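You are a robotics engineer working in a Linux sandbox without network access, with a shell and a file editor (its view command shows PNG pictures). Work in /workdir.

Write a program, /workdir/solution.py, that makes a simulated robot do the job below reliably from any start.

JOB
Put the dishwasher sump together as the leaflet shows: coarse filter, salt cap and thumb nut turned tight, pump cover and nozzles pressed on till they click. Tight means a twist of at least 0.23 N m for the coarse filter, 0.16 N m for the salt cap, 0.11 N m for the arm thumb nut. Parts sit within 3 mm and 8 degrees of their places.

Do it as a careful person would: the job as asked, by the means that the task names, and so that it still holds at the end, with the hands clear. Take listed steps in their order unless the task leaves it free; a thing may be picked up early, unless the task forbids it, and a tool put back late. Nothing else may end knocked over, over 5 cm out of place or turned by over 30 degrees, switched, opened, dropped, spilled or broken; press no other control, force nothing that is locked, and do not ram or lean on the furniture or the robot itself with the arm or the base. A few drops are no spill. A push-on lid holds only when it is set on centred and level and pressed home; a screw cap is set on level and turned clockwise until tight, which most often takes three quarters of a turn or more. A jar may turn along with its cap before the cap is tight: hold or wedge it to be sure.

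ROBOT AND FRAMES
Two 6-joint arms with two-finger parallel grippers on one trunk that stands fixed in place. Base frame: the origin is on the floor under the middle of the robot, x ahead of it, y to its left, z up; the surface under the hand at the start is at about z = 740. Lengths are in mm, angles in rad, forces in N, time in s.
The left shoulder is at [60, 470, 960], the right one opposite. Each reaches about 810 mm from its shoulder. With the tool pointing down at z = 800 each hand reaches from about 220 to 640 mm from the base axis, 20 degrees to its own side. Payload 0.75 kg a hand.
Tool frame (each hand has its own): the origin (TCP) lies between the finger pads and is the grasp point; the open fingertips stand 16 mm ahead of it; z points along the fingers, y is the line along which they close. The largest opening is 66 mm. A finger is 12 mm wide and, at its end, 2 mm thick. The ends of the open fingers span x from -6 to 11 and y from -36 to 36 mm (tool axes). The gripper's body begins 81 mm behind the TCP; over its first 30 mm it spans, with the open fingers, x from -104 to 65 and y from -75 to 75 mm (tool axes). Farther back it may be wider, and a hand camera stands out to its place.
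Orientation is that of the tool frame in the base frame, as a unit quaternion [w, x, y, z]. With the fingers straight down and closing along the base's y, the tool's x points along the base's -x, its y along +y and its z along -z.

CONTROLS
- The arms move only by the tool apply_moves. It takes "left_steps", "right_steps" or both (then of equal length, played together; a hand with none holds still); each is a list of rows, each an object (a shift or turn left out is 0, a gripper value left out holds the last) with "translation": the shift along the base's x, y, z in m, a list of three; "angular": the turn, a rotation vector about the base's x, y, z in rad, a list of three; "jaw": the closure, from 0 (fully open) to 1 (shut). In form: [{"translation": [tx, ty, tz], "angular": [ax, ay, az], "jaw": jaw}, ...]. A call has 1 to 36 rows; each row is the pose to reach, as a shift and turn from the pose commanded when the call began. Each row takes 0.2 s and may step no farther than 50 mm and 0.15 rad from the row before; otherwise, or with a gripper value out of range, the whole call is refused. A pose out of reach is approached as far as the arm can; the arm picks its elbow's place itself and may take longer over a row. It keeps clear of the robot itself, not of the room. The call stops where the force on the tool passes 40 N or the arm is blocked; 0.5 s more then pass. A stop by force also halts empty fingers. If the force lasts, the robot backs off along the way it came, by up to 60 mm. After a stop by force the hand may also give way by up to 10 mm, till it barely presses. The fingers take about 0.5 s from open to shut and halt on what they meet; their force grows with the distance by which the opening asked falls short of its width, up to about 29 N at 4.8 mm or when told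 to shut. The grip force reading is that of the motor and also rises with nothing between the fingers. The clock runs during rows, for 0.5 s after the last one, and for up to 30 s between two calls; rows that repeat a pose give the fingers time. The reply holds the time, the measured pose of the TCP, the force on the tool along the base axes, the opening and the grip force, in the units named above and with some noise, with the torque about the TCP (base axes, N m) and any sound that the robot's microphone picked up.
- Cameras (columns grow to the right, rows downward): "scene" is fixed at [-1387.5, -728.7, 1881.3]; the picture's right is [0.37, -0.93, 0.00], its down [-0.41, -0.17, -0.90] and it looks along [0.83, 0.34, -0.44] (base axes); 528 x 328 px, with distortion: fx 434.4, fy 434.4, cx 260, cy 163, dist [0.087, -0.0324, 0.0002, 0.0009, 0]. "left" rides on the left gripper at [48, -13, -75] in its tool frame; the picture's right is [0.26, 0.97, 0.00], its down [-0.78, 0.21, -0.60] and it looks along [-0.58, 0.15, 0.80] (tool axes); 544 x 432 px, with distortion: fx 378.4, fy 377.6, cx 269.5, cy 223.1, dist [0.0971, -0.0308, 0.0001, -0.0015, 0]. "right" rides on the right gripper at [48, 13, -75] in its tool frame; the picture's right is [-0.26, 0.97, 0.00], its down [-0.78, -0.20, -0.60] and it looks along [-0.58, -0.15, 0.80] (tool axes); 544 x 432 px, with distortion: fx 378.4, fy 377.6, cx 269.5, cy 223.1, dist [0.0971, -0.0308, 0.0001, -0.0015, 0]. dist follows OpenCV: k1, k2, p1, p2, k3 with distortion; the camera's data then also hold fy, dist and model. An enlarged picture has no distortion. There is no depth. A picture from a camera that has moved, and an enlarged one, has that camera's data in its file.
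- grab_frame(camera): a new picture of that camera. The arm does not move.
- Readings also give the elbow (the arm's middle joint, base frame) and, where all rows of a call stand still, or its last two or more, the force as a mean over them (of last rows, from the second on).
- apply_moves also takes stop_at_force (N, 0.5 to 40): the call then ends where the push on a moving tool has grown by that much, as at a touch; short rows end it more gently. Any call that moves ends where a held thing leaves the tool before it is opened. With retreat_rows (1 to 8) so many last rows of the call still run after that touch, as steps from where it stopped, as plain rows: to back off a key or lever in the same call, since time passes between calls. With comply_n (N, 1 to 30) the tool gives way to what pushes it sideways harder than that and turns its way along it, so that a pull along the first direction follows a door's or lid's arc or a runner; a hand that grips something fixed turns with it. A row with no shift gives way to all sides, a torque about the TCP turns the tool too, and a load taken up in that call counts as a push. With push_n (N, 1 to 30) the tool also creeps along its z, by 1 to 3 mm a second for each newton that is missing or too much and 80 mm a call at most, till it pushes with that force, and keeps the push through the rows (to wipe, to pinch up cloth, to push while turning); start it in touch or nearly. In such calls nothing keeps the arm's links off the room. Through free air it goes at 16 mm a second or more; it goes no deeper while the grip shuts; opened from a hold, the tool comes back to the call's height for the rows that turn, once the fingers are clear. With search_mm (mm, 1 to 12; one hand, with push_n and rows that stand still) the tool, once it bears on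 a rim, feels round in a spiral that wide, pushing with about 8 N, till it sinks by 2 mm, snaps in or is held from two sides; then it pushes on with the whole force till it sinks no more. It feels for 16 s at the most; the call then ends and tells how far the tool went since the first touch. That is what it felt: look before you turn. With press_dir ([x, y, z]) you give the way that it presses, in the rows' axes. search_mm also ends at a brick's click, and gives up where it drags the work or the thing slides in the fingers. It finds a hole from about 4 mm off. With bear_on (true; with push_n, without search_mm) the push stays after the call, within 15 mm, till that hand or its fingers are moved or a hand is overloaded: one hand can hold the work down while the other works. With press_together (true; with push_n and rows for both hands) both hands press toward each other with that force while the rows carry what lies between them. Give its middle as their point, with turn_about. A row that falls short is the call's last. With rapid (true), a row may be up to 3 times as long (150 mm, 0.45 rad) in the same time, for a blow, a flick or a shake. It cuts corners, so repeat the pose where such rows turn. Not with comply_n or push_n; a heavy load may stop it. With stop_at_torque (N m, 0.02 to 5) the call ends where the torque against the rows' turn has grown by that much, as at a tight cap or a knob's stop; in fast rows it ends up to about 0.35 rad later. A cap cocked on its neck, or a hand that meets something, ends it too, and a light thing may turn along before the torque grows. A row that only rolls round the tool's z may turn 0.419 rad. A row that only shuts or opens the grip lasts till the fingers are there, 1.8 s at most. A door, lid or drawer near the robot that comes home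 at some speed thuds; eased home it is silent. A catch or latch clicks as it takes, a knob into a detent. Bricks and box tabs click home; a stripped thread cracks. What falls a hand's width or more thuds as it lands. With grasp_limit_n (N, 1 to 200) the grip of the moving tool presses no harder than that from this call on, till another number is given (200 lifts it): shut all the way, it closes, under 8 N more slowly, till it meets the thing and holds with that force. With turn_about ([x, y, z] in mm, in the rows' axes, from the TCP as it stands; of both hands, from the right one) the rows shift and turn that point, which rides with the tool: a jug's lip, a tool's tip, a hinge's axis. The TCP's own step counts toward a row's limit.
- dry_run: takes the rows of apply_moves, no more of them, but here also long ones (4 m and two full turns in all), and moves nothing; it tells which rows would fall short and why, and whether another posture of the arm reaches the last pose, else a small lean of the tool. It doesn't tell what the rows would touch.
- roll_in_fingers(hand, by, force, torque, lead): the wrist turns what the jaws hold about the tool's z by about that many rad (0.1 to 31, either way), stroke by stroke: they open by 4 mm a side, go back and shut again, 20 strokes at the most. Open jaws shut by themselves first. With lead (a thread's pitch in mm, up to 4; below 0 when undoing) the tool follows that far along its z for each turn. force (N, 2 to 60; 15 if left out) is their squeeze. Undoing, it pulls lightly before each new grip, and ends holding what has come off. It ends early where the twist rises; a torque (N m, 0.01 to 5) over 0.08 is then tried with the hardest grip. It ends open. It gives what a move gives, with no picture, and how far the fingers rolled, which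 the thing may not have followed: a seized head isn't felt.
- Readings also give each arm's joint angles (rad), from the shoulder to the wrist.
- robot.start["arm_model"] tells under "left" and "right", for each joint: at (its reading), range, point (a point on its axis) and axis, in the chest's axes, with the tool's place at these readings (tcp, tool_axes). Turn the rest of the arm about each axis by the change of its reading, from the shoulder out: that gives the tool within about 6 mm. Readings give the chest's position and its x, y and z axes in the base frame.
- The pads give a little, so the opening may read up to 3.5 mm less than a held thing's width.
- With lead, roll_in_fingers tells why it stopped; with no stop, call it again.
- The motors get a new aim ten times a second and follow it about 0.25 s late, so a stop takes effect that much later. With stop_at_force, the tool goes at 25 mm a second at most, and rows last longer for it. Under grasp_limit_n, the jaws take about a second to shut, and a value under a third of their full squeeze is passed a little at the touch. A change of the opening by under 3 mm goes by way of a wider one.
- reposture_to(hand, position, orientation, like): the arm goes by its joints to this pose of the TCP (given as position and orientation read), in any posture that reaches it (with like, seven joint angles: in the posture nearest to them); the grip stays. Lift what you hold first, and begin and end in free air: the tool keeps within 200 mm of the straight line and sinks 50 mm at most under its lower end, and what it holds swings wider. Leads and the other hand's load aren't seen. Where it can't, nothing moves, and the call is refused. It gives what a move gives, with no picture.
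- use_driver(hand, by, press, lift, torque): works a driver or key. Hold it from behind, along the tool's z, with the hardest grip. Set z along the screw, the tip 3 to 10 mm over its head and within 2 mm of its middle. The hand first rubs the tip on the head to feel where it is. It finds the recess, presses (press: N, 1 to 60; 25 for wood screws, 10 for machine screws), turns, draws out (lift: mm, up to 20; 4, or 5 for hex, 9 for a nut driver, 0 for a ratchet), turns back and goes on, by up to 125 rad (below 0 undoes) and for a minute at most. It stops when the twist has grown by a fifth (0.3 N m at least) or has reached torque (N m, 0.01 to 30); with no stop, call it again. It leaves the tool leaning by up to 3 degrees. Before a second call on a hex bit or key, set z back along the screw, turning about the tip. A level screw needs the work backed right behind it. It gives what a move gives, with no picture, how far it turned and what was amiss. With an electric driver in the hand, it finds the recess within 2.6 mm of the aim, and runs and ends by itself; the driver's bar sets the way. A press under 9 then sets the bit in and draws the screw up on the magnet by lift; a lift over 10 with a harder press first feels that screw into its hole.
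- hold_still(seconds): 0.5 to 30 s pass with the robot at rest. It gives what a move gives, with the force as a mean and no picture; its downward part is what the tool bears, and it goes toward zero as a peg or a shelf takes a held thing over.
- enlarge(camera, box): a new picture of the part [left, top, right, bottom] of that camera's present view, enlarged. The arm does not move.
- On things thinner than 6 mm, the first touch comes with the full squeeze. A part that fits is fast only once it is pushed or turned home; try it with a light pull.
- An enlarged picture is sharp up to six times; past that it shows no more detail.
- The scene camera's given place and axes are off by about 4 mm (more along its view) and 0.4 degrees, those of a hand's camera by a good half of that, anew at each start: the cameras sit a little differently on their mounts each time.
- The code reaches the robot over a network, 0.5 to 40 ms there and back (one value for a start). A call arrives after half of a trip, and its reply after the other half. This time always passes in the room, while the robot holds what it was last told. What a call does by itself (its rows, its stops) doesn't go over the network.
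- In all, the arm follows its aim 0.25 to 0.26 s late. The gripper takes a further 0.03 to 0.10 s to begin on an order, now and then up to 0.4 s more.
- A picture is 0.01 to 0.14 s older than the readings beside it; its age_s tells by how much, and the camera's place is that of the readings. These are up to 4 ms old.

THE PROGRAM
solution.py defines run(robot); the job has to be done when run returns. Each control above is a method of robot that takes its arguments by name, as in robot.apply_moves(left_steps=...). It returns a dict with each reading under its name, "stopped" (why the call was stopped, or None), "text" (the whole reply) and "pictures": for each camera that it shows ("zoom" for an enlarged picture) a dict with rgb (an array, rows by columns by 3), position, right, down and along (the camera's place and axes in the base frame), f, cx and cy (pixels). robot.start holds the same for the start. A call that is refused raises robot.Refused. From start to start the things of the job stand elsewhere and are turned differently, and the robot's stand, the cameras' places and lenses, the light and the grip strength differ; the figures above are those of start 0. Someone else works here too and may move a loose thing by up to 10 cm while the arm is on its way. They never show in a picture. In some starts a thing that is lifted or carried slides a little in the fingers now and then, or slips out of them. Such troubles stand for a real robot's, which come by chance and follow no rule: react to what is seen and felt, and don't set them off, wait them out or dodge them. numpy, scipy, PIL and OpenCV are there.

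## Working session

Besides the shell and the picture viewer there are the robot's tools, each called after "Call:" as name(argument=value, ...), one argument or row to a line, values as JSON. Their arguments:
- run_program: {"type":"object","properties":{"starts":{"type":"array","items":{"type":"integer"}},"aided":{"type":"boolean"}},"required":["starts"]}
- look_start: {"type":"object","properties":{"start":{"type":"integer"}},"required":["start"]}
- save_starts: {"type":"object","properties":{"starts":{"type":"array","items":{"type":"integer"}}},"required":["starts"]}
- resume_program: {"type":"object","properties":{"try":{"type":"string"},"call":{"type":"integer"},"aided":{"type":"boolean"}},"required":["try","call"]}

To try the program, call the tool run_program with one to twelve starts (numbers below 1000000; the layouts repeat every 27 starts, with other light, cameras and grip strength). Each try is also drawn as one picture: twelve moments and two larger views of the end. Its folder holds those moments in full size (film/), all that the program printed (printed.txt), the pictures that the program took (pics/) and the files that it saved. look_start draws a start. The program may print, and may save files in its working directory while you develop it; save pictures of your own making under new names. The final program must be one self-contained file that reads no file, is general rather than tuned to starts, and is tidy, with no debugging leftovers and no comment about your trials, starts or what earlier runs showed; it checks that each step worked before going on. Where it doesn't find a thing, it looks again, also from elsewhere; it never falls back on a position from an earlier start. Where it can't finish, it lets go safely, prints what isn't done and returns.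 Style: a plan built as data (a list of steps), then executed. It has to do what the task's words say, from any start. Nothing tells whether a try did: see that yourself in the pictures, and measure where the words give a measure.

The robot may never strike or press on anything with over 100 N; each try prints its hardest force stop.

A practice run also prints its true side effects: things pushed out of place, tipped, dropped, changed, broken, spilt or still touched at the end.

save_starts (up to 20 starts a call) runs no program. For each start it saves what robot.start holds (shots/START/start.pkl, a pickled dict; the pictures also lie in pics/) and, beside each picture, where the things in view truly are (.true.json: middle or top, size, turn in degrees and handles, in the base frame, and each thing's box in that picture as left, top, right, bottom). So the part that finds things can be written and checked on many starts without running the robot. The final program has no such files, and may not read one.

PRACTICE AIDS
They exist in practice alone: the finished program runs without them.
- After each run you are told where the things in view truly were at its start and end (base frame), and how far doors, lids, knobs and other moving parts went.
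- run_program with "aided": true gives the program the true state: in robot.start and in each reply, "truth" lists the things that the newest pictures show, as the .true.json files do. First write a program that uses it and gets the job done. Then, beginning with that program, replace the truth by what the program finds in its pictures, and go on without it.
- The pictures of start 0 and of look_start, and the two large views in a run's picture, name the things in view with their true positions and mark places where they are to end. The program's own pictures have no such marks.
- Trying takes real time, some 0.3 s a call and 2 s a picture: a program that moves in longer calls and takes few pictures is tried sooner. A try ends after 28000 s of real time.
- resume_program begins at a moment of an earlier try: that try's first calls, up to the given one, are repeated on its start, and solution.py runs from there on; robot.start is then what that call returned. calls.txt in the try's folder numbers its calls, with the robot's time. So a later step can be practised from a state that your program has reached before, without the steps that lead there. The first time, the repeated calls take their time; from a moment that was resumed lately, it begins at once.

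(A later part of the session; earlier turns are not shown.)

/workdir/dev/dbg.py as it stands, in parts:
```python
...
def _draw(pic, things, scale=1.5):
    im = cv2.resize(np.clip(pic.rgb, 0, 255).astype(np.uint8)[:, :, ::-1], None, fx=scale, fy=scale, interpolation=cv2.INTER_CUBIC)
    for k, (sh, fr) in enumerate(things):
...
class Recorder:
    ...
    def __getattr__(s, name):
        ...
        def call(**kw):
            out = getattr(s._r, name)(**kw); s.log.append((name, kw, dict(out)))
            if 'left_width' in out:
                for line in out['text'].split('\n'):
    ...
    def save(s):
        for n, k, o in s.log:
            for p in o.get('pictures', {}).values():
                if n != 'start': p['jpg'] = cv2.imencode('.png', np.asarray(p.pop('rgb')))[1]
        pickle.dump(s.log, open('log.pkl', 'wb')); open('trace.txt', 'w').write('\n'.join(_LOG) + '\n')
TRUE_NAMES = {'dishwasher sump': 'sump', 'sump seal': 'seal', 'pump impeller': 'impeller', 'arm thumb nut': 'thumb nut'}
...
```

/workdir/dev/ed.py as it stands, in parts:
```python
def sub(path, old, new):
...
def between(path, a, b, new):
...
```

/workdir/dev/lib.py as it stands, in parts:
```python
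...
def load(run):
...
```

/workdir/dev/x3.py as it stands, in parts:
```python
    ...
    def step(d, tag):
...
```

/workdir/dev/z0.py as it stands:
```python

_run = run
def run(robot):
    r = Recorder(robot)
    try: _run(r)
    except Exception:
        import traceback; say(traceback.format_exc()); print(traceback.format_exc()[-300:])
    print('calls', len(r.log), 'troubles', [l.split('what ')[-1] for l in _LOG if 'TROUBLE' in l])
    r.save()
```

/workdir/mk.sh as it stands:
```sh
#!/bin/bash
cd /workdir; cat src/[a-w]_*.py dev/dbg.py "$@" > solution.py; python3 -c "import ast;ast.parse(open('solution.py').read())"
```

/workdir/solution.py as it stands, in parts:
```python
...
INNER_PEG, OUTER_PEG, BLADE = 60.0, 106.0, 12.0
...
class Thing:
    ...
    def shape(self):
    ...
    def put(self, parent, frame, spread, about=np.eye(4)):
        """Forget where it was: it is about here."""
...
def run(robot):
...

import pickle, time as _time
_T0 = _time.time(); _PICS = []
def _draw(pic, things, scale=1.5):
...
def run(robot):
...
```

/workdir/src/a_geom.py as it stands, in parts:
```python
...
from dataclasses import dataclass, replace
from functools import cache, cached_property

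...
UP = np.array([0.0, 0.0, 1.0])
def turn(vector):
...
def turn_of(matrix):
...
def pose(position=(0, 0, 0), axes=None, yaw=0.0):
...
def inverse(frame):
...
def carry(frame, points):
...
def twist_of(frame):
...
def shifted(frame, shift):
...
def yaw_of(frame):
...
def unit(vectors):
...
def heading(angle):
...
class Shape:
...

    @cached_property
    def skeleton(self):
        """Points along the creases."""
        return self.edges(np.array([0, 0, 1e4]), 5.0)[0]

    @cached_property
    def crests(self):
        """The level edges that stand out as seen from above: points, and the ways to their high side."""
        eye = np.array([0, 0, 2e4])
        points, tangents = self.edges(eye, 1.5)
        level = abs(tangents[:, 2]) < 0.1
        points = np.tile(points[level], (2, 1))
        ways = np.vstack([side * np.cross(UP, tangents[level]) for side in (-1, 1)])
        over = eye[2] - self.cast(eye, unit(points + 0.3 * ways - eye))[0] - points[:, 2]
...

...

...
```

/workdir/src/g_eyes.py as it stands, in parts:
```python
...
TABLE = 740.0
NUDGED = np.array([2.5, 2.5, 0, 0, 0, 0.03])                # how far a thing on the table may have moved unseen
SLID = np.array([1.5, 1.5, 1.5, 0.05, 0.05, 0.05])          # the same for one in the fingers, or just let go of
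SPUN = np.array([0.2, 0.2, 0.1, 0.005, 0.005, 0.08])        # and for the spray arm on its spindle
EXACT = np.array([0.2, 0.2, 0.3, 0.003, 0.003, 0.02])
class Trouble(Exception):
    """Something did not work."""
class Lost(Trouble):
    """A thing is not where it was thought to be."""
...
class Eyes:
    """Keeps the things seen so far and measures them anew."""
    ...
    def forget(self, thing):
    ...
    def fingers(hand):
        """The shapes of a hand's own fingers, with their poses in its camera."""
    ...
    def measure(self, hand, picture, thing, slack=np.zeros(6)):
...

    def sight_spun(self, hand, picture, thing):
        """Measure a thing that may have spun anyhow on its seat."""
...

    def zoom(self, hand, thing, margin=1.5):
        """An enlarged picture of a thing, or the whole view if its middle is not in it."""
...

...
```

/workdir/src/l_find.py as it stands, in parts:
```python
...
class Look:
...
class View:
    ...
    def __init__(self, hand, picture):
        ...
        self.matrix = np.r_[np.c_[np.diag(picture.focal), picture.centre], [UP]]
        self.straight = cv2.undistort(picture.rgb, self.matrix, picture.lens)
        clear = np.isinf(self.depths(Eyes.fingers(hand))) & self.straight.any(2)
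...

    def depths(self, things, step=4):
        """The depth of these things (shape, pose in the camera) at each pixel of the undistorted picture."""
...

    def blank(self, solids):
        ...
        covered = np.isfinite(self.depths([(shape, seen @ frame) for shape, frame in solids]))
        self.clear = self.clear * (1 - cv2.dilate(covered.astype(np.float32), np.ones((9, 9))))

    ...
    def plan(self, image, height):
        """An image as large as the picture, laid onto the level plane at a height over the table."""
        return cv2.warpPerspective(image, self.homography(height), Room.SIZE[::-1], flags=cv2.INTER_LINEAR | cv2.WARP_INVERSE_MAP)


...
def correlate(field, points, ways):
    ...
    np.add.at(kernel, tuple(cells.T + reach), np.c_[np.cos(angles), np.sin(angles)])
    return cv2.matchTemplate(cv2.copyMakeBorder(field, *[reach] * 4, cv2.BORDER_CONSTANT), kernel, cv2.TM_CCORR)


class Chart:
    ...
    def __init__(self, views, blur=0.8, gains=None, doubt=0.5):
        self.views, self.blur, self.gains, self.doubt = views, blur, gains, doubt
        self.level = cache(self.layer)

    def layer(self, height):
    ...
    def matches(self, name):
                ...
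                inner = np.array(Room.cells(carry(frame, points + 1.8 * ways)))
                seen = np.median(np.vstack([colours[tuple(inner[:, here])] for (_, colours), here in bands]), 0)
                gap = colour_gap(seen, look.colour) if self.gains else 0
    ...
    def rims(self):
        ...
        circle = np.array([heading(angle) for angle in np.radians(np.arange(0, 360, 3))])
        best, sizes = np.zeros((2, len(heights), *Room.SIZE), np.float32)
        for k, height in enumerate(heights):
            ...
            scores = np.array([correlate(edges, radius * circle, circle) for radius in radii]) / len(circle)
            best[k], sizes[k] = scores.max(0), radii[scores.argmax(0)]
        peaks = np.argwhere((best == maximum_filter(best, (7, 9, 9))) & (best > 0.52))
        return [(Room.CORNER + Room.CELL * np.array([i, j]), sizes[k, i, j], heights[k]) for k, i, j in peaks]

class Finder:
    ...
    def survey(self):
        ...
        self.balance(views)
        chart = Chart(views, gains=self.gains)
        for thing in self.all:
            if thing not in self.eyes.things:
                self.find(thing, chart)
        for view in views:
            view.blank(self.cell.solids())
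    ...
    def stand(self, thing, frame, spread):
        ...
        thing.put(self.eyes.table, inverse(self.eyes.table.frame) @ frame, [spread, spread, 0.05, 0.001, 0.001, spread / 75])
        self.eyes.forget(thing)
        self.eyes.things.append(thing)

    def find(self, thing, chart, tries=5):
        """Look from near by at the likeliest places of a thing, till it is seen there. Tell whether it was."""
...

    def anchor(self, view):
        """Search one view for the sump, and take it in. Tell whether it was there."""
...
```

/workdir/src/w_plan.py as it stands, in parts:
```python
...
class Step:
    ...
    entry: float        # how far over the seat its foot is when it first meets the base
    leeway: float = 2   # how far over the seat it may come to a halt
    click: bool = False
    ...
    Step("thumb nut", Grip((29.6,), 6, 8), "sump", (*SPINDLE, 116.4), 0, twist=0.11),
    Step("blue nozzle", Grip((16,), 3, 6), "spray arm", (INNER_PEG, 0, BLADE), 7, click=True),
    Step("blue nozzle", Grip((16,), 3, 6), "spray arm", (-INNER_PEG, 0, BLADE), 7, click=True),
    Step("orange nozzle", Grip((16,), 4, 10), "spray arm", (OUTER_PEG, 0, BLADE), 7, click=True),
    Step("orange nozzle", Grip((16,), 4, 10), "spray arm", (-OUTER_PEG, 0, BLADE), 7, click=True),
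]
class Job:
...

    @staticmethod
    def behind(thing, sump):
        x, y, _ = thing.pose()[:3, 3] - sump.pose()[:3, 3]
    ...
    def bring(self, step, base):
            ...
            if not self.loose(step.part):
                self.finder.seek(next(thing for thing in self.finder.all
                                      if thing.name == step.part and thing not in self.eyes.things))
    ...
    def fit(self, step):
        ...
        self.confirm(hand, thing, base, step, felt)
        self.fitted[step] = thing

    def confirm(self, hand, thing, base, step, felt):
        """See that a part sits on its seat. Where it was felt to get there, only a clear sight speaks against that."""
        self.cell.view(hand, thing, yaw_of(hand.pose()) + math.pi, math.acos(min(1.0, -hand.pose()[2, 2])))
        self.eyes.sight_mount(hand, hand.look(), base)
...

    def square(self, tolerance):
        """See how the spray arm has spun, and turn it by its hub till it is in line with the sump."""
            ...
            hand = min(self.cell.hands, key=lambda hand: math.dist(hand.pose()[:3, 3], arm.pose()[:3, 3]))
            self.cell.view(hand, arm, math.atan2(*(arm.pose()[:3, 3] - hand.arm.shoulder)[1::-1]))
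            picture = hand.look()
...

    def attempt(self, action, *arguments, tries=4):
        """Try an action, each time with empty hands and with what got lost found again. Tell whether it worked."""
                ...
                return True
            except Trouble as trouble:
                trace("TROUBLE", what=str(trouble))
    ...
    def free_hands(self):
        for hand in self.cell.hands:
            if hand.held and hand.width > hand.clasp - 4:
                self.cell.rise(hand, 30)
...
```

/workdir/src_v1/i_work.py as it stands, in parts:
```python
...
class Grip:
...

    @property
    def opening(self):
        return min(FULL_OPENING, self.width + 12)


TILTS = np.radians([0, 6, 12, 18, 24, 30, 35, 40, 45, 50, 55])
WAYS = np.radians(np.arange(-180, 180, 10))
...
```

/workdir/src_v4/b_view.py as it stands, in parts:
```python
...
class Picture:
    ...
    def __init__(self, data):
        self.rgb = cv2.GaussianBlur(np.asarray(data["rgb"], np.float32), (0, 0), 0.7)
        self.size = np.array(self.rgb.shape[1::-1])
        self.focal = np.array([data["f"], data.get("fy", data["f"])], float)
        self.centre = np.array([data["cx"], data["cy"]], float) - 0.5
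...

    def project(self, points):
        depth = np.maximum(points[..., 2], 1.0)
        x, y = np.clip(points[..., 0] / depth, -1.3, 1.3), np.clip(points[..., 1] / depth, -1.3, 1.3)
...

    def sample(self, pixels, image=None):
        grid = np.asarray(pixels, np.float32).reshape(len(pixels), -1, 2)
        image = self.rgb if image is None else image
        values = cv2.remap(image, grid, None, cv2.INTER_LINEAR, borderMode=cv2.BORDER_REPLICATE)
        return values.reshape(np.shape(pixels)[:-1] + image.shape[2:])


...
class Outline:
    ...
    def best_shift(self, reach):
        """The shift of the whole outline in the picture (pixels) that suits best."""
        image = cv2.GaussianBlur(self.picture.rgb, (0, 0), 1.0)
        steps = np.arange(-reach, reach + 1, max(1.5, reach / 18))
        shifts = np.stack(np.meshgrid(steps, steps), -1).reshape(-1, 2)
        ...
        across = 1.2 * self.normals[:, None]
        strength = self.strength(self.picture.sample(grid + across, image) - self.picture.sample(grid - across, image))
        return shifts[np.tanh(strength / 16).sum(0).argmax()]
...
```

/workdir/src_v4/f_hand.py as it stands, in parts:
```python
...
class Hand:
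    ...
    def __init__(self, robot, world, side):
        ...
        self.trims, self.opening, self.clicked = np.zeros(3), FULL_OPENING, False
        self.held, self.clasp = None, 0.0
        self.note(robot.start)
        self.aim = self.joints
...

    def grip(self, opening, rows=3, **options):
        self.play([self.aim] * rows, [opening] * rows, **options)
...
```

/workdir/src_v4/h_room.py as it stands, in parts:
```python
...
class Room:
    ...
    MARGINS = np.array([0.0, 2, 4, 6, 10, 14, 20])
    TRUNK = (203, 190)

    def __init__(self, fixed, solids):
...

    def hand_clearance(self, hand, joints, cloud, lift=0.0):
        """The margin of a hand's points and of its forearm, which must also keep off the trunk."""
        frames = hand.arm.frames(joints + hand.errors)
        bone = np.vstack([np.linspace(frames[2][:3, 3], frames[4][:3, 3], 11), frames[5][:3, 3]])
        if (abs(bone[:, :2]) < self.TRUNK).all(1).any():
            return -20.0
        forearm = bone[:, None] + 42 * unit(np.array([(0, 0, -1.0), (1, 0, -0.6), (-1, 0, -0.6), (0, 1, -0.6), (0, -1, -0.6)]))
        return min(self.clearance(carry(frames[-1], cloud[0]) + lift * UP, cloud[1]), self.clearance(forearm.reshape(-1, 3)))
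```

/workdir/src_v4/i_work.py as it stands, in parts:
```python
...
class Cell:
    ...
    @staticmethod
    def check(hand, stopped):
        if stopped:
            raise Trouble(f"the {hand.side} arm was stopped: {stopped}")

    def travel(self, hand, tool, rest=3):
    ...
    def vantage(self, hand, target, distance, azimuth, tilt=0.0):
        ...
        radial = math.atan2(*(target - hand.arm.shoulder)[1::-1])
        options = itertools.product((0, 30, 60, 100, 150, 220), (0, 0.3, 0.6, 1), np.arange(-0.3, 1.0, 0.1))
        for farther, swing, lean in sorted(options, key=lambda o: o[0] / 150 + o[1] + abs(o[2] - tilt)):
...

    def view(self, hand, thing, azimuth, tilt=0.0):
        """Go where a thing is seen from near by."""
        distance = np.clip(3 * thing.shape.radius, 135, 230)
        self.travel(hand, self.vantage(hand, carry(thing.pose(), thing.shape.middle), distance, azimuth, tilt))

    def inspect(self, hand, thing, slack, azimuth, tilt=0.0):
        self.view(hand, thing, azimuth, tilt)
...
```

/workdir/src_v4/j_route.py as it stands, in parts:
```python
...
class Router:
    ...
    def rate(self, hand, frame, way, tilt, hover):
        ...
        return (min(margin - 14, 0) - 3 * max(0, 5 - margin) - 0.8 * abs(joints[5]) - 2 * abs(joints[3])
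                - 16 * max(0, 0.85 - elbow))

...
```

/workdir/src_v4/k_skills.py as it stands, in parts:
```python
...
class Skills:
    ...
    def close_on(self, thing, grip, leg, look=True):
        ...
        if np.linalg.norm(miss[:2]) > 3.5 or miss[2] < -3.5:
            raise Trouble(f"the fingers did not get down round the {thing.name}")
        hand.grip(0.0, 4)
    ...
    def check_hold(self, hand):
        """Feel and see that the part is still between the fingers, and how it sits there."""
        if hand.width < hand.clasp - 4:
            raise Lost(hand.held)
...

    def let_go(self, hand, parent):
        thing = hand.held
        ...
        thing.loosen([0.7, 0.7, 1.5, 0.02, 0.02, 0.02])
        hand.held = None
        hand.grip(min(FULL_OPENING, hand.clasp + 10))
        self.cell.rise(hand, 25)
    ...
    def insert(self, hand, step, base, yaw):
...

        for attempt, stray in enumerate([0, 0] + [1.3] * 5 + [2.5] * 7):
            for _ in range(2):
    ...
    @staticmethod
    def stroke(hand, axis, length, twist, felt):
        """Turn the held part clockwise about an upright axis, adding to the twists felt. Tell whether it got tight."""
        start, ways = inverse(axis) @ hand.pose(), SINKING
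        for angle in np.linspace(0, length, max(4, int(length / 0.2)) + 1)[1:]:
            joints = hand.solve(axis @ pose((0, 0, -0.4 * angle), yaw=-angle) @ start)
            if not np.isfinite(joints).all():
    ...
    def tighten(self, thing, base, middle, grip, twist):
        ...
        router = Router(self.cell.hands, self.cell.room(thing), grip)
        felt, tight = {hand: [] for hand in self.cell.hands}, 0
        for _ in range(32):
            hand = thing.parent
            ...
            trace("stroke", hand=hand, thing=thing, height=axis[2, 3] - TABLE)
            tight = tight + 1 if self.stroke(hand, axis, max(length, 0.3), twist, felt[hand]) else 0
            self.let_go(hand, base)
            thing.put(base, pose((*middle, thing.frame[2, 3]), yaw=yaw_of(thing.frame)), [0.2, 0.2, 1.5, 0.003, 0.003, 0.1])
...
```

```bash
cd /workdir && ls runs | tail -12; ls runs/032_start8 | head -20; ls runs/032_start8/pics | head -8; ls runs/032_start8/pics | wc -l; du -sh runs; df -h /workdir | tail -1; cat dev/lib.py dev/vv.py dev/t.sh; grep -n -i -B1 -A3 "left the tool" runs/032_start14/trace.txt | cut -c1-220 | head -20; tail -3 runs/032_start8/calls.txt | cut -c1-200
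```

```text
030_start7
031_start2
031_start20
031_start25
031_start6
032_start11
032_start13
032_start14
032_start2
032_start6
032_start8
033_start6
calls.txt
film
film.png
log.pkl
pics
printed.txt
solution.py
state_1002.pkl
state_1036.pkl
state_1068.pkl
state_116.pkl
state_148.pkl
state_194.pkl
state_224.pkl
state_253.pkl
state_283.pkl
state_444.pkl
state_476.pkl
state_585.pkl
state_615.pkl
000_left.json
000_left.png
000_right.json
000_right.png
000_scene.json
000_scene.png
006_left.json
006_left.png
394
4.9G	runs
/dev/vda        252G   13G   69G  16% /
import sys,pickle,json,glob,os,time
for f in sorted(glob.glob('/workdir/src/[a-w]_*.py')):
    exec(compile(open(f).read(),f,'exec'))
np.set_printoptions(suppress=True,linewidth=200,precision=2)
def draw(pic,things,others=(),scale=2,img=None,crop=None):
    im=cv2.resize(np.clip(pic.rgb,0,255).astype(np.uint8)[:,:,::-1],None,fx=scale,fy=scale,interpolation=cv2.INTER_CUBIC) if img is None else img
    for k,(sh,fr) in enumerate(things):
        o=Outline(pic,sh,fr,list(others)+[t for j,t in enumerate(things) if j!=k],spacing=6/scale)
        if not len(o.points):continue
        for u,kn in zip((o.pixels()+.5)*scale-.5,o.known):
            cv2.circle(im,tuple(np.round(u*8).astype(int)),5,[(0,0,255),(255,0,255),(0,200,0),(255,128,0)][k%4] if kn else (0,200,255),-1,cv2.LINE_AA,3)
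    return im
def tile(ims,cols,out='/workdir/m.png',sc=1):
    ims=[cv2.resize(i,None,fx=sc,fy=sc,interpolation=cv2.INTER_AREA) if sc!=1 else i for i in ims]
    H=max(i.shape[0] for i in ims);W=max(i.shape[1] for i in ims)
    M=np.zeros((H*-(-len(ims)//cols),W*cols,3),np.uint8)
    for k,i in enumerate(ims):M[k//cols*H:k//cols*H+i.shape[0],k%cols*W:k%cols*W+i.shape[1]]=i
    cv2.imwrite(out,M)
def bundle(make,par,free,pics,frames,others=None,reaches=(10,8,6,4,3,3),spread=(30,30,30,.2,.2,.2),psig=3.0,verbose=True):
    """joint fit of shape parameters and one pose per picture"""
    par=dict(par);frames=list(frames);n=len(free)
    for reach in reaches:
        sh=make(**par);shs=[make(**{**par,k:par[k]+1e-3}) for k in free];data=[]
        for j,(p,F) in enumerate(zip(pics,frames)):
            o=Outline(p,sh,F,others[j] if others else ());eye=inverse(F)[:3,3];base=o.pixels();J=[]
            full=len(sh.edges(eye,o.step)[0])
            for s2 in shs:
                P=s2.edges(eye,o.step)[0]
                if len(P)!=full: J.append(np.zeros(len(base)));continue
                d=((p.project(carry(F,P[o.index]))-base)*o.normals).sum(1)/1e-3
                d[np.abs(d)>200]=0;J.append(d)
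            data.append((np.array(J).T.reshape(len(base),n),o.slopes(),*o.crossings(reach)))
        x=np.zeros(n+6*len(pics))
        for slack in np.geomspace(reach*.7,max(.8,reach/5),6):
            H=np.diag(np.r_[np.full(n,1/psig**2),np.tile(1/np.square(spread),len(pics))]);g=np.zeros(len(x));res=[]
            for j,(A,B,st,of) in enumerate(data):
                idx=np.r_[np.arange(n),n+6*j+np.arange(6)];J=np.c_[A,B]
                f,m=match(st,of,J@x[idx],slack)
                H[np.ix_(idx,idx)]+=J.T@(J*m[:,None]);g[idx]+=J.T@(m*f)
                res.append(np.mean((np.abs(f-J@x[idx])<1.2)&(m>.12)))
            x=np.linalg.solve(H,g)
        for i,k in enumerate(free):par[k]+=x[i]
        frames=[F@nudge(x[n+6*j:n+6*j+6]) for j,F in enumerate(frames)]
    sd=np.sqrt(np.diag(np.linalg.inv(H)))
    if verbose:
        print('share',np.round(res,2));print(', '.join(f'{k}={par[k]:.2f}({sd[i]:.2f})' for i,k in enumerate(free)))
    return par,frames

def match(strength, offsets, expected, slack):
    """For each edge the likeliest crossing near the expected offset: its offset and its weight."""
    merit = np.tanh(strength / 10) * np.exp(-0.5 * ((offsets - expected[:, None]) / slack) ** 2)
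    rows, best = np.arange(len(merit)), merit.argmax(1)
    return offsets[rows, best], merit[rows, best]



def trace(*a,**k):pass
def load(run):
    run=sorted(glob.glob(f'/workdir/runs/{run}*'))[0] if not os.path.isdir(run) else run
    L=pickle.load(open(run+'/log.pkl','rb'))
    for n,k,o in L:
        for p in o.get('pictures',{}).values():
            if 'jpg' in p:p['rgb']=cv2.imdecode(p['jpg'],1)
    return L
# vv.py run:idx,idx run:idx ... [-n] [-sX] [-cN]
exec(open('/workdir/dev/lib.py').read())
a=sys.argv[1:];sc=float(([x[2:] for x in a if x.startswith('-s')]+[1])[0]);cols=int(([x[2:] for x in a if x.startswith('-c')]+[3])[0]);ims=[]
for spec in a:
    if spec[0]=='-':continue
    run,idx=spec.split(':');L=load('/workdir/runs/'+run)
    for i in map(int,idx.split(',')):
        o=L[i][2];d=list(o['pictures'].values())[0];p=Picture(d);im=cv2.resize(np.ascontiguousarray(np.asarray(d['rgb'])[:,:,::-1]),None,fx=sc,fy=sc,interpolation=cv2.INTER_CUBIC if sc>=1 else cv2.INTER_AREA)
        if '-n' not in a:
            for name,F,own,w in o.get('fits',[]): im=draw(p,[(SHAPES[name],F)],[(finger_shape(w),own),(knuckle_shape(w),own)],scale=sc,img=im)
        cv2.putText(im,f'{run[-2:]}:{i}',(4,16),0,.55,(0,255,255),2);ims.append(im)
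tile(ims,min(cols,len(ims)))
#!/bin/bash
# t.sh run pattern [width]
grep -E "$2" /workdir/runs/$1/trace.txt | grep -v "head pan" | sed -E 's/ +/ /g; s/\[ /[/g; s/ \]/]/g' | cut -c1-${3:-170}
580-[531] TEXT heard: thud
581:[531] STOPPED stopped in row 12 (right hand): the held thing left the tool; the commanded pose is now the measured one
582-[532] travel right 915.40 miss [ 42.96 -64.61  21.9 ]
583:[532] TROUBLE what the right arm was stopped: stopped in row 12 (right hand): the held thing left the tool; the commanded pose is now the measured one
584-[535] route coarse filter right merit -4.29 tilt,way,yaw [ 15. -60. 160.] None
585-[536] travel right 933.36 miss [ 0.23 -0.1   1.57]
586-[537] sight right coarse filter False 0.21 408 f 492 sur 0 [ 529.38 -108.36  109.23   -0.17    0.67   98.24]
1103 1637.9 s apply_moves
1104 1637.9 s grab_frame
1105 1647.7 s apply_moves
```

```bash
cd /workdir && cat > dev/prof.py <<'E'
import sys,pickle,cProfile,pstats,time,resource,os
import numpy as np,cv2
run_dir=sys.argv[1]; limit=int(sys.argv[2])
print('base MB',resource.getrusage(0).ru_maxrss/1024)
src=open(run_dir+'/solution.py').read(); src=src[:src.index('\nimport pickle, time as _time')]
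exec(compile(src,'sol','exec'))
print('import MB',resource.getrusage(0).ru_maxrss/1024)
def trace(*a,**k):pass
def deg(x):return x
L=pickle.load(open(run_dir+'/log.pkl','rb'))
class End(Exception):pass
class R:
    start=L[0][2];Refused=End;i=0
    def __getattr__(s,name):
        def call(**kw):
            R.i+=1
            if R.i>=min(len(L),limit) or L[R.i][0]!=name: raise End(R.i)
            o=dict(L[R.i][2]);o['pictures']={k:{**p,'rgb':cv2.imdecode(p['jpg'],1)} for k,p in o.get('pictures',{}).items()}
            if R.i%100==0:print(R.i,round(time.process_time()),round(o.get('time',0)))
            return o
        return call
cv2.setNumThreads(1)
def go():
    try: run(R())
    except End as e: print('end',e)
cProfile.run('go()','/tmp/p.out')
pstats.Stats('/tmp/p.out').sort_stats('cumtime').print_stats(45)
E
timeout 560 python3 dev/prof.py runs/032_start8 2000 2>&1 | cut -c1-130 | grep -v '^$' | head -70
```

```text
base MB 43.80859375
import MB 80.40234375
100 121 0
200 132 391
300 147 0
400 154 658
500 167 0
600 176 924
700 182 1064
800 186 1202
900 191 1341
1000 208 1484
1100 250 1635
The sump is put together.
Wed Dec 23 13:59:02 2026    /tmp/p.out
         56045521 function calls (55830558 primitive calls) in 253.412 seconds
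   Ordered by: cumulative time
   List reduced from 553 to 45 due to restriction <45>
   ncalls  tottime  percall  cumtime  percall filename:lineno(function)
        1    0.000    0.000  253.416  253.416 {built-in method builtins.exec}
        1    0.000    0.000  253.416  253.416 <string>:1(<module>)
        1    0.000    0.000  253.416  253.416 /workdir/dev/prof.py:23(go)
        1    0.000    0.000  253.416  253.416 sol:2017(run)
        1    0.001    0.001  253.356  253.356 sol:2001(assemble)
       19    0.001    0.000  249.953   13.155 sol:1968(attempt)
        1    0.000    0.000  133.961  133.961 sol:2009(build)
       15    0.008    0.001  123.776    8.252 sol:1910(fit)
        1    0.005    0.005  112.905  112.905 sol:1653(survey)
      413    0.035    0.000  109.810    0.266 sol:898(measure)
      415    0.059    0.000  108.159    0.261 sol:358(fit_shape)
     1158    0.262    0.000  101.699    0.088 sol:342(fit_from)
     5155    1.003    0.000   65.795    0.013 sol:263(__init__)
     2678    0.255    0.000   60.697    0.023 sol:1579(correlate)
     2678   59.390    0.022   59.390    0.022 {matchTemplate}
       17    0.616    0.036   59.087    3.476 sol:1609(matches)
     4399    0.330    0.000   52.217    0.012 {built-in method builtins.sum}
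        6    0.002    0.000   50.995    8.499 sol:933(sight_spun)
      189    0.004    0.000   50.990    0.270 sol:916(sight)
     2516    0.111    0.000   50.142    0.020 sol:1619(<genexpr>)
    10375    2.447    0.000   47.848    0.005 sol:241(cast_all)
        1    0.001    0.001   46.556   46.556 sol:1745(calibrate)
        5    0.000    0.000   44.556    8.911 sol:1947(square)
    99158   12.933    0.000   44.109    0.000 sol:103(cast)
29526/23388    0.008    0.000   43.950    0.002 {built-in method builtins.next}
        4    0.000    0.000   43.868   10.967 sol:1749(<genexpr>)
        2    0.000    0.000   43.868   21.934 sol:1730(anchor)
        1    0.188    0.188   33.620   33.620 sol:1631(rims)
      763    7.882    0.010   29.493    0.039 sol:319(best_shift)
       15    0.005    0.000   29.111    1.941 sol:1698(find)
       15    0.001    0.000   28.744    1.916 sol:1890(bring)
       73    4.437    0.061   28.279    0.387 sol:1595(layer)
      102    0.137    0.001   25.205    0.247 sol:1233(ratings)
   140880    0.610    0.000   25.056    0.000 sol:1222(rate)
    76880   21.606    0.000   23.039    0.000 sol:121(_band_hits)
       14    0.002    0.000   22.236    1.588 sol:1372(insert)
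        3    0.003    0.001   20.047    6.682 sol:1429(tighten)
       33    0.001    0.000   18.808    0.570 sol:1333(check_hold)
    55307    1.098    0.000   18.347    0.000 sol:1023(hand_clearance)
  1644897   16.959    0.000   16.959    0.000 {method 'reduce' of 'numpy.ufunc' objects}
    50794    0.093    0.000   16.835    0.000 sol:1219(margin)
       14    0.001    0.000   16.730    1.195 sol:1928(confirm)
       31    0.000    0.000   16.100    0.519 sol:925(sight_mount)
     5182    3.788    0.001   15.287    0.003 sol:140(edges)
     4739    2.978    0.001   15.281    0.003 sol:302(strength)
```

```bash
cd /workdir && cp -r src src_v5 && python3 - <<'E'
exec(open('/workdir/dev/lib.py').read())
L=load('/workdir/runs/032_start8')
print([(i,list(o['pictures'])) for i,(n,k,o) in enumerate(L) if o.get('pictures')][-6:], sorted(os.listdir('runs/032_start8/pics'),key=lambda s:int(s.split('_')[0]))[-12::2])
i=[i for i,(n,k,o) in enumerate(L) if 'zoom' in o.get('pictures',{})][3]
f=glob.glob(f'runs/032_start8/pics/{i:03d}_*.png');print(f, np.abs(cv2.imread(f[0])[:,:,::-1].astype(int)-L[i][2]['pictures']['zoom']['rgb']).max(), L[i][2]['pictures']['zoom']['rgb'].shape)
E
./dev/t.sh 032_start8 'sight .* spray arm' 60 | head -30; ./dev/t.sh 032_start8 'seated|truth (salt|coarse|arm thumb)' 150 | tail -32
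```

```text
[(1082, ['zoom']), (1084, ['right']), (1085, ['zoom']), (1101, ['right']), (1102, ['zoom']), (1104, ['right'])] ['1139_zoom.png', '1141_right.json', '1142_zoom.json', '1158_right.json', '1159_zoom.png', '1161_right.json']
[64] sight right spray arm True 0.74 366 f 390 sur 0 [290.6 
[588] sight right spray arm True 0.89 356 f 390 sur 12 [291.
[590] sight right spray arm True 0.81 336 f 390 sur 18 [291.
[596] sight right spray arm True 0.85 368 f 390 sur 0 [8.34 
[599] sight right spray arm True 0.82 350 f 390 sur 1 [8.33 
[969] sight right spray arm True 0.73 225 f 378 sur 0 [9.88 
[981] sight left spray arm True 0.67 310 f 378 sur 7 [9.91 3
[1001] sight left spray arm True 0.71 302 f 378 sur 142 [10.
[1004] sight left spray arm True 0.76 239 f 378 sur 0 [10.1 
[1017] sight right spray arm True 0.70 276 f 378 sur 20 [9.8
[1035] sight right spray arm True 0.68 245 f 378 sur 7 [9.73
[1038] sight right spray arm True 0.70 202 f 378 sur 0 [9.73
[1051] sight left spray arm True 0.74 207 f 378 sur 8 [9.69 
[1067] sight left spray arm True 0.69 127 f 378 sur 3 [9.8 3
[1070] sight left spray arm True 0.73 203 f 378 sur 0 [9.9 3
[1084] sight right spray arm True 0.64 154 f 378 sur 2 [9.94
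[1101] sight right spray arm True 0.60 123 f 378 sur 13 [9.6
[1104] sight right spray arm True 0.68 170 f 378 sur 0 [9.64
[570] truth coarse filter [511.0, 25.0, 795.0] [763.0, 828.0] 104.00 0
[582] truth coarse filter [511.0, 25.0, 795.0] [763.0, 828.0] 104.00 0
[585] seated thing coarse filter free 0.65 off [-0.07 -0.08 0.61 0.17 -0.09 0.] home 0.63 felt True
[585] truth coarse filter [511.0, 25.0, 795.0] [763.0, 828.0] 104.00 0
[615] seated thing spray arm free 0.88 off [-0.3 -0.05 0.47 -0.93 0.11 0.] home 0.88 felt True
[644] truth arm thumb nut [554.0, -53.0, 865.0] [857.0, 874.0] 106.00 0
[660] truth arm thumb nut [554.0, -54.0, 864.0] [856.0, 873.0] 10.00 0
[675] truth arm thumb nut [553.0, -55.0, 864.0] [856.0, 873.0] -79.00 0
[691] truth arm thumb nut [552.0, -57.0, 864.0] [855.0, 872.0] -170.00 0
[706] truth arm thumb nut [551.0, -58.0, 863.0] [855.0, 872.0] 100.00 0
[723] truth arm thumb nut [551.0, -58.0, 862.0] [854.0, 871.0] 4.00 0
[739] truth arm thumb nut [551.0, -58.0, 862.0] [853.0, 870.0] -96.00 0
[755] truth arm thumb nut [551.0, -59.0, 861.0] [853.0, 870.0] 163.00 0
[771] truth arm thumb nut [550.0, -59.0, 861.0] [852.0, 869.0] 62.00 0
[787] truth arm thumb nut [550.0, -59.0, 860.0] [852.0, 869.0] -34.00 0
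[804] truth arm thumb nut [549.0, -60.0, 860.0] [851.0, 868.0] -124.00 0
[819] truth arm thumb nut [549.0, -60.0, 859.0] [851.0, 868.0] 144.00 0
[834] truth arm thumb nut [549.0, -60.0, 859.0] [850.0, 867.0] 55.00 0
[851] truth arm thumb nut [549.0, -60.0, 858.0] [850.0, 867.0] -37.00 0
[869] truth arm thumb nut [550.0, -60.0, 858.0] [849.0, 866.0] -150.00 0
[887] truth arm thumb nut [549.0, -61.0, 857.0] [849.0, 866.0] 103.00 0
[905] truth arm thumb nut [549.0, -61.0, 856.0] [848.0, 865.0] -10.00 0
[923] truth arm thumb nut [548.0, -63.0, 856.0] [847.0, 864.0] -117.00 0
[941] truth arm thumb nut [547.0, -64.0, 855.0] [847.0, 864.0] 150.00 0
[953] truth arm thumb nut [547.0, -64.0, 855.0] [847.0, 864.0] 150.00 0
[964] truth arm thumb nut [547.0, -64.0, 855.0] [847.0, 864.0] 150.00 0
[967] seated thing thumb nut free 0.54 off [1.15 -1.77 -1.33 -0.49 -0.47 -0.] home 0.54 felt True
[967] truth arm thumb nut [547.0, -64.0, 855.0] [847.0, 864.0] 150.00 0
[1002] seated thing blue nozzle free 0.79 off [-0. 0.29 0.27 2.65 1.08 -0.03] home 0.80 felt True
[1036] seated thing blue nozzle free 0.76 off [0.82 0.09 -0.29 -2.24 0.55 0.01] home 0.77 felt True
[1068] seated thing orange nozzle free 0.79 off [0.23 -0.5 1.17 3.66 -1.07 0.03] home 0.79 felt True
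[1102] seated thing orange nozzle free 0.77 off [0.55 0.4 -0.48 -3.13 0.24 0.01] home 0.77 felt TrueTraceback (most recent call last):
  File "<stdin>", line 5, in <module>
ValueError: operands could not be broadcast together with shapes (432,544,3) (435,544,3) 
```

```bash
cd /workdir && cat > /tmp/e1.py <<'E'
exec(open('/workdir/dev/ed.py').read())
sub('src/a_geom.py','from functools import cache, cached_property','from functools import cache, cached_property, lru_cache')
# --- pictures
sub('src/b_view.py','''        self.rgb = cv2.GaussianBlur(np.asarray(data["rgb"], np.float32), (0, 0), 0.7)
        self.size = np.array(self.rgb.shape[1::-1])
''','''        self.raw = np.asarray(data["rgb"], np.uint8)
        self.size = np.array(self.raw.shape[1::-1])
''')
sub('src/b_view.py','''    def project(self, points):
        depth''','''    @lru_cache(maxsize=3)
    def smooth(self, blur=0.7):
        return cv2.GaussianBlur(self.raw.astype(np.float32), (0, 0), blur)

    def project(self, points):
        depth''')
sub('src/b_view.py','''    def sample(self, pixels, image=None):
        grid = np.asarray(pixels, np.float32).reshape(len(pixels), -1, 2)
        image = self.rgb if image is None else image
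        values = cv2.remap(image, grid, None, cv2.INTER_LINEAR, borderMode=cv2.BORDER_REPLICATE)
        return values.reshape(np.shape(pixels)[:-1] + image.shape[2:])
''','''    def sample(self, pixels, blur=0.7):
        grid = np.asarray(pixels, np.float32).reshape(len(pixels), -1, 2)
        values = cv2.remap(self.smooth(blur), grid, None, cv2.INTER_LINEAR, borderMode=cv2.BORDER_REPLICATE)
        return values.reshape(*np.shape(pixels)[:-1], 3)
''')
sub('src/b_view.py','def smooth(self, blur=0.7):','def smooth(self, blur):')
sub('src/b_view.py','''        image = cv2.GaussianBlur(self.picture.rgb, (0, 0), 1.0)
''','')
sub('src/b_view.py','self.picture.sample(grid + across, image) - self.picture.sample(grid - across, image)','self.picture.sample(grid + across, 1.2) - self.picture.sample(grid - across, 1.2)')
# --- hand
sub('src/f_hand.py','''        self.held, self.clasp = None, 0.0
''','''        self.held, self.clasp, self.shunned = None, 0.0, []
''')
sub('src/f_hand.py','''    def grip(self, opening''','''    @property
    def robbed(self):
        """Whether what it held is gone from between the fingers."""
        return self.held is not None and self.width < self.clasp - 4

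    def grip(self, opening''')
# --- eyes
between('src/g_eyes.py','    def sight_spun(','    def zoom(','''    def sight_turned(self, hand, picture, thing, pivot, angles, slack):
        """Measure a thing that may have turned by any of these angles about the z axis of a pivot in its parent."""
        start, options = thing.frame, []
        for angle in sorted(np.radians(angles), key=abs):
            thing.frame = pivot @ pose(yaw=angle) @ inverse(pivot) @ start
            fit = self.measure(hand, picture, thing, slack)
            options.append((fit.share - 0.02 * abs(angle) - 3 / (fit.count + 1), thing.frame))
            if options[-1][0] > 0.7:
                break
        merit, frame = max(options, key=lambda option: option[0])
        thing.frame = start
        if merit < 0.48:
            return False
        thing.put(thing.parent, frame, slack)
        return self.sight(hand, picture, thing)

    def sight_spun(self, hand, picture, thing):
        return self.sight_turned(hand, picture, thing, thing.frame, range(-90, 90, 9), SPUN)

''')
# --- room
sub('src/h_room.py','    TRUNK = (203, 190)\n','    FRONT, TOP = 175, 900          # of the robot\'s own stand\n')
between('src/h_room.py','    def hand_clearance(',None,'''    def hand_clearance(self, hand, joints, cloud, lift=0.0):
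        """The margin of a hand's points, from the robot's stand too, and of its forearm."""
        frames, read = hand.arm.frames(joints + hand.errors), carry(hand.arm.tool(joints), cloud[0])
        bone = np.vstack([np.linspace(frames[2][:3, 3], frames[4][:3, 3], 11), frames[5][:3, 3]])
        forearm = bone[:, None] + 42 * unit(np.array([(0, 0, -1.0), (1, 0, -0.6), (-1, 0, -0.6), (0, 1, -0.6), (0, -1, -0.6)]))
        return min(self.clearance(carry(frames[-1], cloud[0]) + lift * UP, cloud[1]), self.clearance(forearm.reshape(-1, 3)),
                   2 * (read[read[:, 2] < self.TOP, 0].min(initial=1e3) - self.FRONT))
''')
# --- cell
sub('src/i_work.py','''    def check(hand, stopped):
        if stopped:''','''    def check(hand, stopped):
        if hand.robbed:
            raise Lost(hand.held)
        if stopped:''')
sub('src/i_work.py','''    def view(self, hand, thing, azimuth, tilt=0.0):
        """Go where a thing is seen from near by."""
        distance = np.clip(3 * thing.shape.radius, 135, 230)
        self.travel(hand, self.vantage(hand, carry(thing.pose(), thing.shape.middle), distance, azimuth, tilt))
''','''    def nearest(self, thing):
        return min(self.hands, key=lambda hand: math.dist(hand.arm.shoulder, thing.pose()[:3, 3]))

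    def view(self, hand, thing, azimuth=None, tilt=0.0):
        """Go where a thing is seen from near by."""
        distance = np.clip(3 * thing.shape.radius, 135, 230)
        self.travel(hand, self.vantage(hand, carry(thing.pose(), thing.shape.middle), distance, azimuth, tilt))
''')
sub('src/i_work.py','def inspect(self, hand, thing, slack, azimuth, tilt=0.0):','def inspect(self, hand, thing, slack, azimuth=None, tilt=0.0):')
sub('src/i_work.py','''        options = itertools.product((0, 30, 60''','''        azimuth = radial if azimuth is None else azimuth
        options = itertools.product((0, 30, 60''')
# --- router
sub('src/j_route.py','''                - 16 * max(0, 0.85 - elbow))''','''                - 16 * max(0, 0.85 - elbow) - sum(12 for failed in hand.shunned if abs(joints - failed).max() < 0.35))''')
# --- skills
sub('src/k_skills.py','''            raise Trouble(f"the fingers did not get down''','''            hand.shunned.append(hand.solve(tool))
            raise Trouble(f"the fingers did not get down''')
between('src/k_skills.py','        if hand.width < hand.clasp - 4:','    def let_go(','''        thing, picture = hand.held, self.eyes.zoom(hand, hand.held, 1.25)
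        if hand.robbed:
            raise Lost(thing)
        if self.eyes.sight(hand, picture, thing, SLID, 0.35) is False:
            pivot = pose(FINGERTIPS - 3 * UP, turn((-math.pi / 2, 0, 0)))
            self.eyes.sight_turned(hand, picture, thing, pivot, range(-60, 61, 10), SLID)

''')
between('src/k_skills.py','        for attempt, stray in enumerate(','    @staticmethod\n    def press(','''        upright, wanted = thing.frame, hand.solve(tool(0))
        for attempt, stray in enumerate((0, 0, 1.3, 1.3, 1.3, 2.5, 2.5)):
            for _ in range(2):
                self.cell.travel(hand, tool(entry + 19))
                self.eyes.sight_mount(hand, hand.look(), base)
                self.check_hold(hand)
                if thing.frame[:3, 2] @ upright[:3, 2] < math.cos(0.22):
                    raise Trouble(f"the {thing.name} has tipped in the fingers")
                if np.linalg.norm(turn_of(inverse(hand.pose()) @ tool(0))) < 0.03:
                    break
            goal = tool(entry + 5, stray * heading(2.1 * attempt))
            floor, foot = (base.pose() @ seat)[2, 3], thing.frame[:3, 3]
            hand.lower(goal, foot, 0.8, 4)
            if attempt and step.click: hand.look(); trace("truth", thing=thing)
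            entered = hand.enter(goal, foot, floor + entry, floor + max(entry - 3.5, 1.5))
            if entered and entry:
                hand.sink(foot, floor + min(-1, step.leeway - 1.5), 7)
            trace("entered", thing=thing, entered=entered, entry=entry, clicked=hand.clicked,
                  off=deg(twist_of(inverse(base.pose() @ seat) @ thing.pose())))
            over = thing.pose()[2, 3] - floor
            if hand.clicked or entered and (over < step.leeway or attempt > 2) and (not step.click or self.press(hand)):
                return over
            hand.look(); trace("truth", thing=thing)
            self.cell.rise(hand, 12)
        hand.shunned.append(wanted)
        raise Trouble(f"the {thing.name} does not go on")

''')
sub('src/k_skills.py','''    def stroke(hand, axis, length, twist, felt):
        """Turn the held part clockwise about an upright axis, adding to the twists felt. Tell whether it got tight."""''','''    def stroke(hand, axis, length, shift, twist, felt):
        """Turn the held part clockwise about an upright axis that shifts so far meanwhile, adding to the twists felt.
        Tell whether it got tight."""''')
sub('src/k_skills.py','axis @ pose((0, 0, -0.4 * angle), yaw=-angle) @ start','axis @ pose(shift * angle / length - 0.4 * angle * UP, yaw=-angle) @ start')
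sub('src/k_skills.py','''        felt, tight = {hand: [] for hand in self.cell.hands}, 0
''','''        felt, tight, home = {hand: [] for hand in self.cell.hands}, 0, carry(base.pose(), (*middle, 0))
''')
sub('src/k_skills.py','''            tight = tight + 1 if self.stroke(hand, axis, max(length, 0.3), twist, felt[hand]) else 0
''','''            back = np.clip(0.3 * (home - axis[:3, 3]) * (1, 1, 0), -1.2, 1.2)
            tight = tight + 1 if self.stroke(hand, axis, max(length, 0.3), back, twist, felt[hand]) else 0
''')
sub('src/k_skills.py','''        hand.held = None
        hand.grip(min(FULL_OPENING, hand.clasp + 10))''','''        hand.held, hand.clicked = None, False
        hand.grip(min(FULL_OPENING, hand.clasp + 10))''')
# --- finder
between('src/l_find.py','        self.straight = cv2.undistort','    def depths(','''
    @cached_property
    def straight(self):
        return cv2.undistort(self.picture.smooth(0.7), self.matrix, self.picture.lens).round().astype(np.uint8)

    @cached_property
    def clear(self):
        """Where the undistorted picture shows neither the fingers nor its border."""
        with self.recalled() as hand:
            clear = np.isinf(self.depths(Eyes.fingers(hand))) & self.straight.any(2)
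        return cv2.erode(clear.astype(np.uint8), np.ones((11, 11)), borderValue=0)

''')
sub('src/l_find.py','cv2.dilate(covered.astype(np.float32)','cv2.dilate(covered.astype(np.uint8)')
sub('src/l_find.py','''        return cv2.warpPerspective(image, self.homography(height), Room.SIZE[::-1], flags=cv2.INTER_LINEAR | cv2.WARP_INVERSE_MAP)
''','''        flags = cv2.INTER_LINEAR | cv2.WARP_INVERSE_MAP
        return cv2.warpPerspective(image.astype(np.float32), self.homography(height), Room.SIZE[::-1], flags=flags)
''')
sub('src/l_find.py','''        self.level = cache(self.layer)
''','''        self.levels = {}

    def level(self, height):
        if height not in self.levels:
            self.levels[height] = [part.astype(np.float16) for part in self.layer(height)]
        edges, colours = self.levels[height]
        return edges.astype(np.float32), colours
''')
sub('src/l_find.py','''    return cv2.matchTemplate(cv2.copyMakeBorder(field, *[reach] * 4, cv2.BORDER_CONSTANT), kernel, cv2.TM_CCORR)
''','''    return cv2.matchTemplate(cv2.copyMakeBorder(field, *[reach] * 4, cv2.BORDER_CONSTANT), kernel, cv2.TM_CCORR)
''')
sub('src/l_find.py','for (_, colours), here in bands]), 0)','for (_, colours), here in bands]).astype(float), 0)')
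sub('src/l_find.py','np.zeros((2, len(heights), *Room.SIZE), np.float32)','np.zeros((2, len(heights), *Room.SIZE), np.uint8)')
sub('src/l_find.py','best[k], sizes[k] = scores.max(0), radii','best[k], sizes[k] = 250 * scores.max(0).clip(0, 1), radii')
sub('src/l_find.py','(best > 0.52))','(best > 130))')
sub('src/l_find.py','np.array([i, j]), sizes[k, i, j], heights[k])','np.array([i, j]), int(sizes[k, i, j]), heights[k])')
sub('src/l_find.py','''        chart = Chart(views, gains=self.gains)
        for thing in self.all:
            if thing not in self.eyes.things:
                self.find(thing, chart)
        for view in views:''','''        self.find_all(Chart(views, gains=self.gains))
        for view in views:''')
between('src/l_find.py','    def find(self','    def anchor(','''    def find_all(self, chart):
        for thing in self.all:
            if thing not in self.eyes.things:
                self.find(thing, chart, 5, 0.5)

    def find(self, thing, chart, tries, enough):
        """Look from near by at the likeliest places of a thing, and take the best. Tell whether it was seen there."""
        others = [other for other in self.eyes.things if other.parent is self.eyes.table and other is not self.rest]
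        taken = Room(np.zeros(Room.SIZE, np.float32), [(other.shape, other.pose()) for other in others]).grown[0] > 0
        free = ((score, frame) for score, frame in chart.matches(thing.name)
                if taken[Room.cells(carry(frame, 0.6 * thing.shape.crests[0]))].mean() < 0.3)
        best, lead = None, 0
        for score, frame in itertools.islice(free, tries):
            if enough > 0.62 or score < 0.7 * lead:
                break
            share, view = self.examine(thing, frame)
            if share > enough:
                best, enough, lead = (frame, view), share, max(lead, score)
        if best is None:
            return False
        frame, view = best
        self.stand(thing, frame, 3)
        with view.recalled() as hand:
            self.eyes.sight(hand, view.picture, thing)
            if frame[2, 3] > TABLE + 5:
                self.stand(self.rest, shifted(thing.pose(), (TABLE - frame[2, 3]) * UP), 1)
                self.eyes.sight_spun(hand, view.picture, self.rest)
        return True

    def examine(self, thing, frame):
        """The share of a thing's edges seen at a pose (none if the colour there is wrong), and the view."""
        self.stand(thing, frame, 3)
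        hand = self.cell.nearest(thing)
        self.cell.view(hand, thing)
        picture = self.eyes.zoom(hand, thing)
        fit = self.eyes.measure(hand, picture, thing)
        self.eyes.forget(thing)
        points, ways = LOOKS[thing.name].crests(thing.shape)
        colour = np.median(picture.sample(picture.project(carry(fit.frame, points + 1.8 * ways))), 0) * self.gains[hand]
        trace("candidate", thing=thing, at=frame[:3, 3], share=fit.share, colour=colour, gap=colour_gap(colour, LOOKS[thing.name].colour))
        return fit.share * (colour_gap(colour, LOOKS[thing.name].colour) < 3 and fit.count >= 12), View(hand, picture)

    def seek(self, thing, near=None):
        """Look anew for a missing thing: first round the place where it was, then everywhere."""
        if thing in self.eyes.things and (thing is self.sump or thing.parent is not self.eyes.table):
            if self.cell.inspect(self.cell.nearest(thing), thing, NUDGED):
                return
        self.eyes.forget(thing)
        for count, tries, enough in ((7, 3, 0.55), (None, 6, 0.48))[near is None:]:
            if self.find(thing, Chart(self.overview(near, count), gains=self.gains), tries, enough):
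                self.obstacles = [rim for rim in self.obstacles if math.dist(rim[0], thing.pose()[:2, 3]) > 12]
                return self.map_obstacles()
        raise Trouble(f"the {thing.name} is not to be found")

''')
# --- plan
sub('src/w_plan.py','''(OUTER_PEG, 0, BLADE), 7, click''','''(OUTER_PEG, 0, BLADE), 7, leeway=-1.2, click''')
sub('src/w_plan.py','''(-OUTER_PEG, 0, BLADE), 7, click''','''(-OUTER_PEG, 0, BLADE), 7, leeway=-1.2, click''')
sub('src/w_plan.py','''(INNER_PEG, 0, BLADE), 7, click''','''(INNER_PEG, 0, BLADE), 7, leeway=1.5, click''')
sub('src/w_plan.py','''(-INNER_PEG, 0, BLADE), 7, click''','''(-INNER_PEG, 0, BLADE), 7, leeway=1.5, click''')
sub('src/w_plan.py','''    leeway: float = 2   # how far over the seat it may come to a halt''','''    leeway: float = 2   # how far over the seat it may come to a halt (less where the base gives way)''')
sub('src/w_plan.py','        if thing not in self.eyes.things:\n            thing, yaw','        if thing not in self.eyes.things or thing.parent is not base:\n            thing, yaw')
sub('src/w_plan.py','''        self.fitted[step] = thing
''','''        self.fitted[step] = thing
        for hand in self.cell.hands:
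            hand.shunned.clear()
''')
between('src/w_plan.py','        self.cell.view(hand, thing, yaw_of(hand.pose()) + math.pi','    def square(','''        azimuth, tilt = yaw_of(hand.pose()) + math.pi, math.acos(min(1.0, -hand.pose()[2, 2]))
        for swing in (0, 0.9):
            self.cell.view(hand, thing, azimuth - math.copysign(swing, hand.joints[5]), tilt)
            self.eyes.sight_mount(hand, hand.look(), base)
            picture = self.eyes.zoom(hand, thing)
            free = self.eyes.measure(hand, picture, thing, SLID)
            found = inverse(base.pose()) @ hand.camera.pose() @ free.frame
            seat = pose((*step.seat[:2], thing.frame[2, 3] if step.twist else step.seat[2]), yaw=yaw_of(found))
            thing.put(base, seat, EXACT)
            home = self.eyes.measure(hand, picture, thing, SLID / 4)
            off = twist_of(inverse(seat) @ found)
            trace("seated", thing=thing, free=free.share, off=deg(off), home=home.share, felt=bool(felt))
            trace("truth", thing=thing)
            seen = max(free.share, home.share) > 0.35
            askew = (np.linalg.norm(off.reshape(2, 3), axis=1) > (2.8, 0.1)).any() and off[2] > -1.5
            if seen and not (askew and (not felt or free.share > max(0.8, home.share + 0.2))):
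                return
        if seen:
            thing.put(base, found, SLID)
            raise Trouble(f"the {step.part} does not sit right")
        if not (step.click or step.twist):
            raise Lost(thing)

''')
sub('src/w_plan.py','self.cell.view(hand, arm, math.atan2(*(arm.pose()[:3, 3] - hand.arm.shoulder)[1::-1]))','self.cell.view(hand, arm)')
sub('src/w_plan.py','''                    self.eyes.forget(thing)
                    self.finder.seek''','''                    self.finder.seek''')
sub('src/w_plan.py','def attempt(self, action, *arguments, tries=4):','def attempt(self, action, *arguments, tries=6):')
sub('src/w_plan.py','if hand.held and hand.width > hand.clasp - 4:','if hand.held and not hand.robbed:')
sub('src/w_plan.py','''            except Trouble as trouble:''','''            except (Trouble, self.cell.robot.Refused) as trouble:''')
# --- dev
between('dev/dbg.py','            out = getattr(s._r, name)(**kw)','            if \'left_width\'','''            if len(s.log) > 1900 or _time.time() - _T0 > 5400: raise SystemError('LIMIT')
            out = getattr(s._r, name)(**kw); kept = dict(out); kept['pictures'] = {}
            for cam, p in out.get('pictures', {}).items():
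                q = kept['pictures'][cam] = dict(p); data = cv2.imencode('.png', np.asarray(q.pop('rgb')))[1].tobytes()
                with open('shots.bin', 'ab') as f: q['at'] = (f.tell(), len(data)); f.write(data)
            s.log.append((name, kw, kept))
''')
sub('dev/dbg.py','''        for n, k, o in s.log:
            for p in o.get('pictures', {}).values():
                if n != 'start': p['jpg'] = cv2.imencode('.png', np.asarray(p.pop('rgb')))[1]
''','')
sub('dev/dbg.py','np.clip(pic.rgb, 0, 255).astype(np.uint8)','pic.raw')
sub('dev/lib.py','np.clip(pic.rgb,0,255).astype(np.uint8)','pic.raw')
sub('dev/lib.py','''            if 'jpg' in p:p['rgb']=cv2.imdecode(p['jpg'],1)
''','''            if 'jpg' in p:p['rgb']=cv2.imdecode(p['jpg'],1)
            if 'at' in p:p['rgb']=cv2.imdecode(np.fromfile(run+'/shots.bin',np.uint8,p['at'][1],offset=p['at'][0]),1)
''')
sub('dev/z0.py',"print('calls', len(r.log),","import resource; print('calls', len(r.log), 'min', int((_time.time()-_T0)/60), 'cpu', int(_time.process_time()), 'MB', resource.getrusage(0).ru_maxrss//1024,")
E
python3 /tmp/e1.py && ./mk.sh dev/z0.py && grep -n "\.rgb" src/*.py | head; python3 -m pyflakes solution.py 2>&1 | head
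```

```text
python3.13: No module named pyflakes
```

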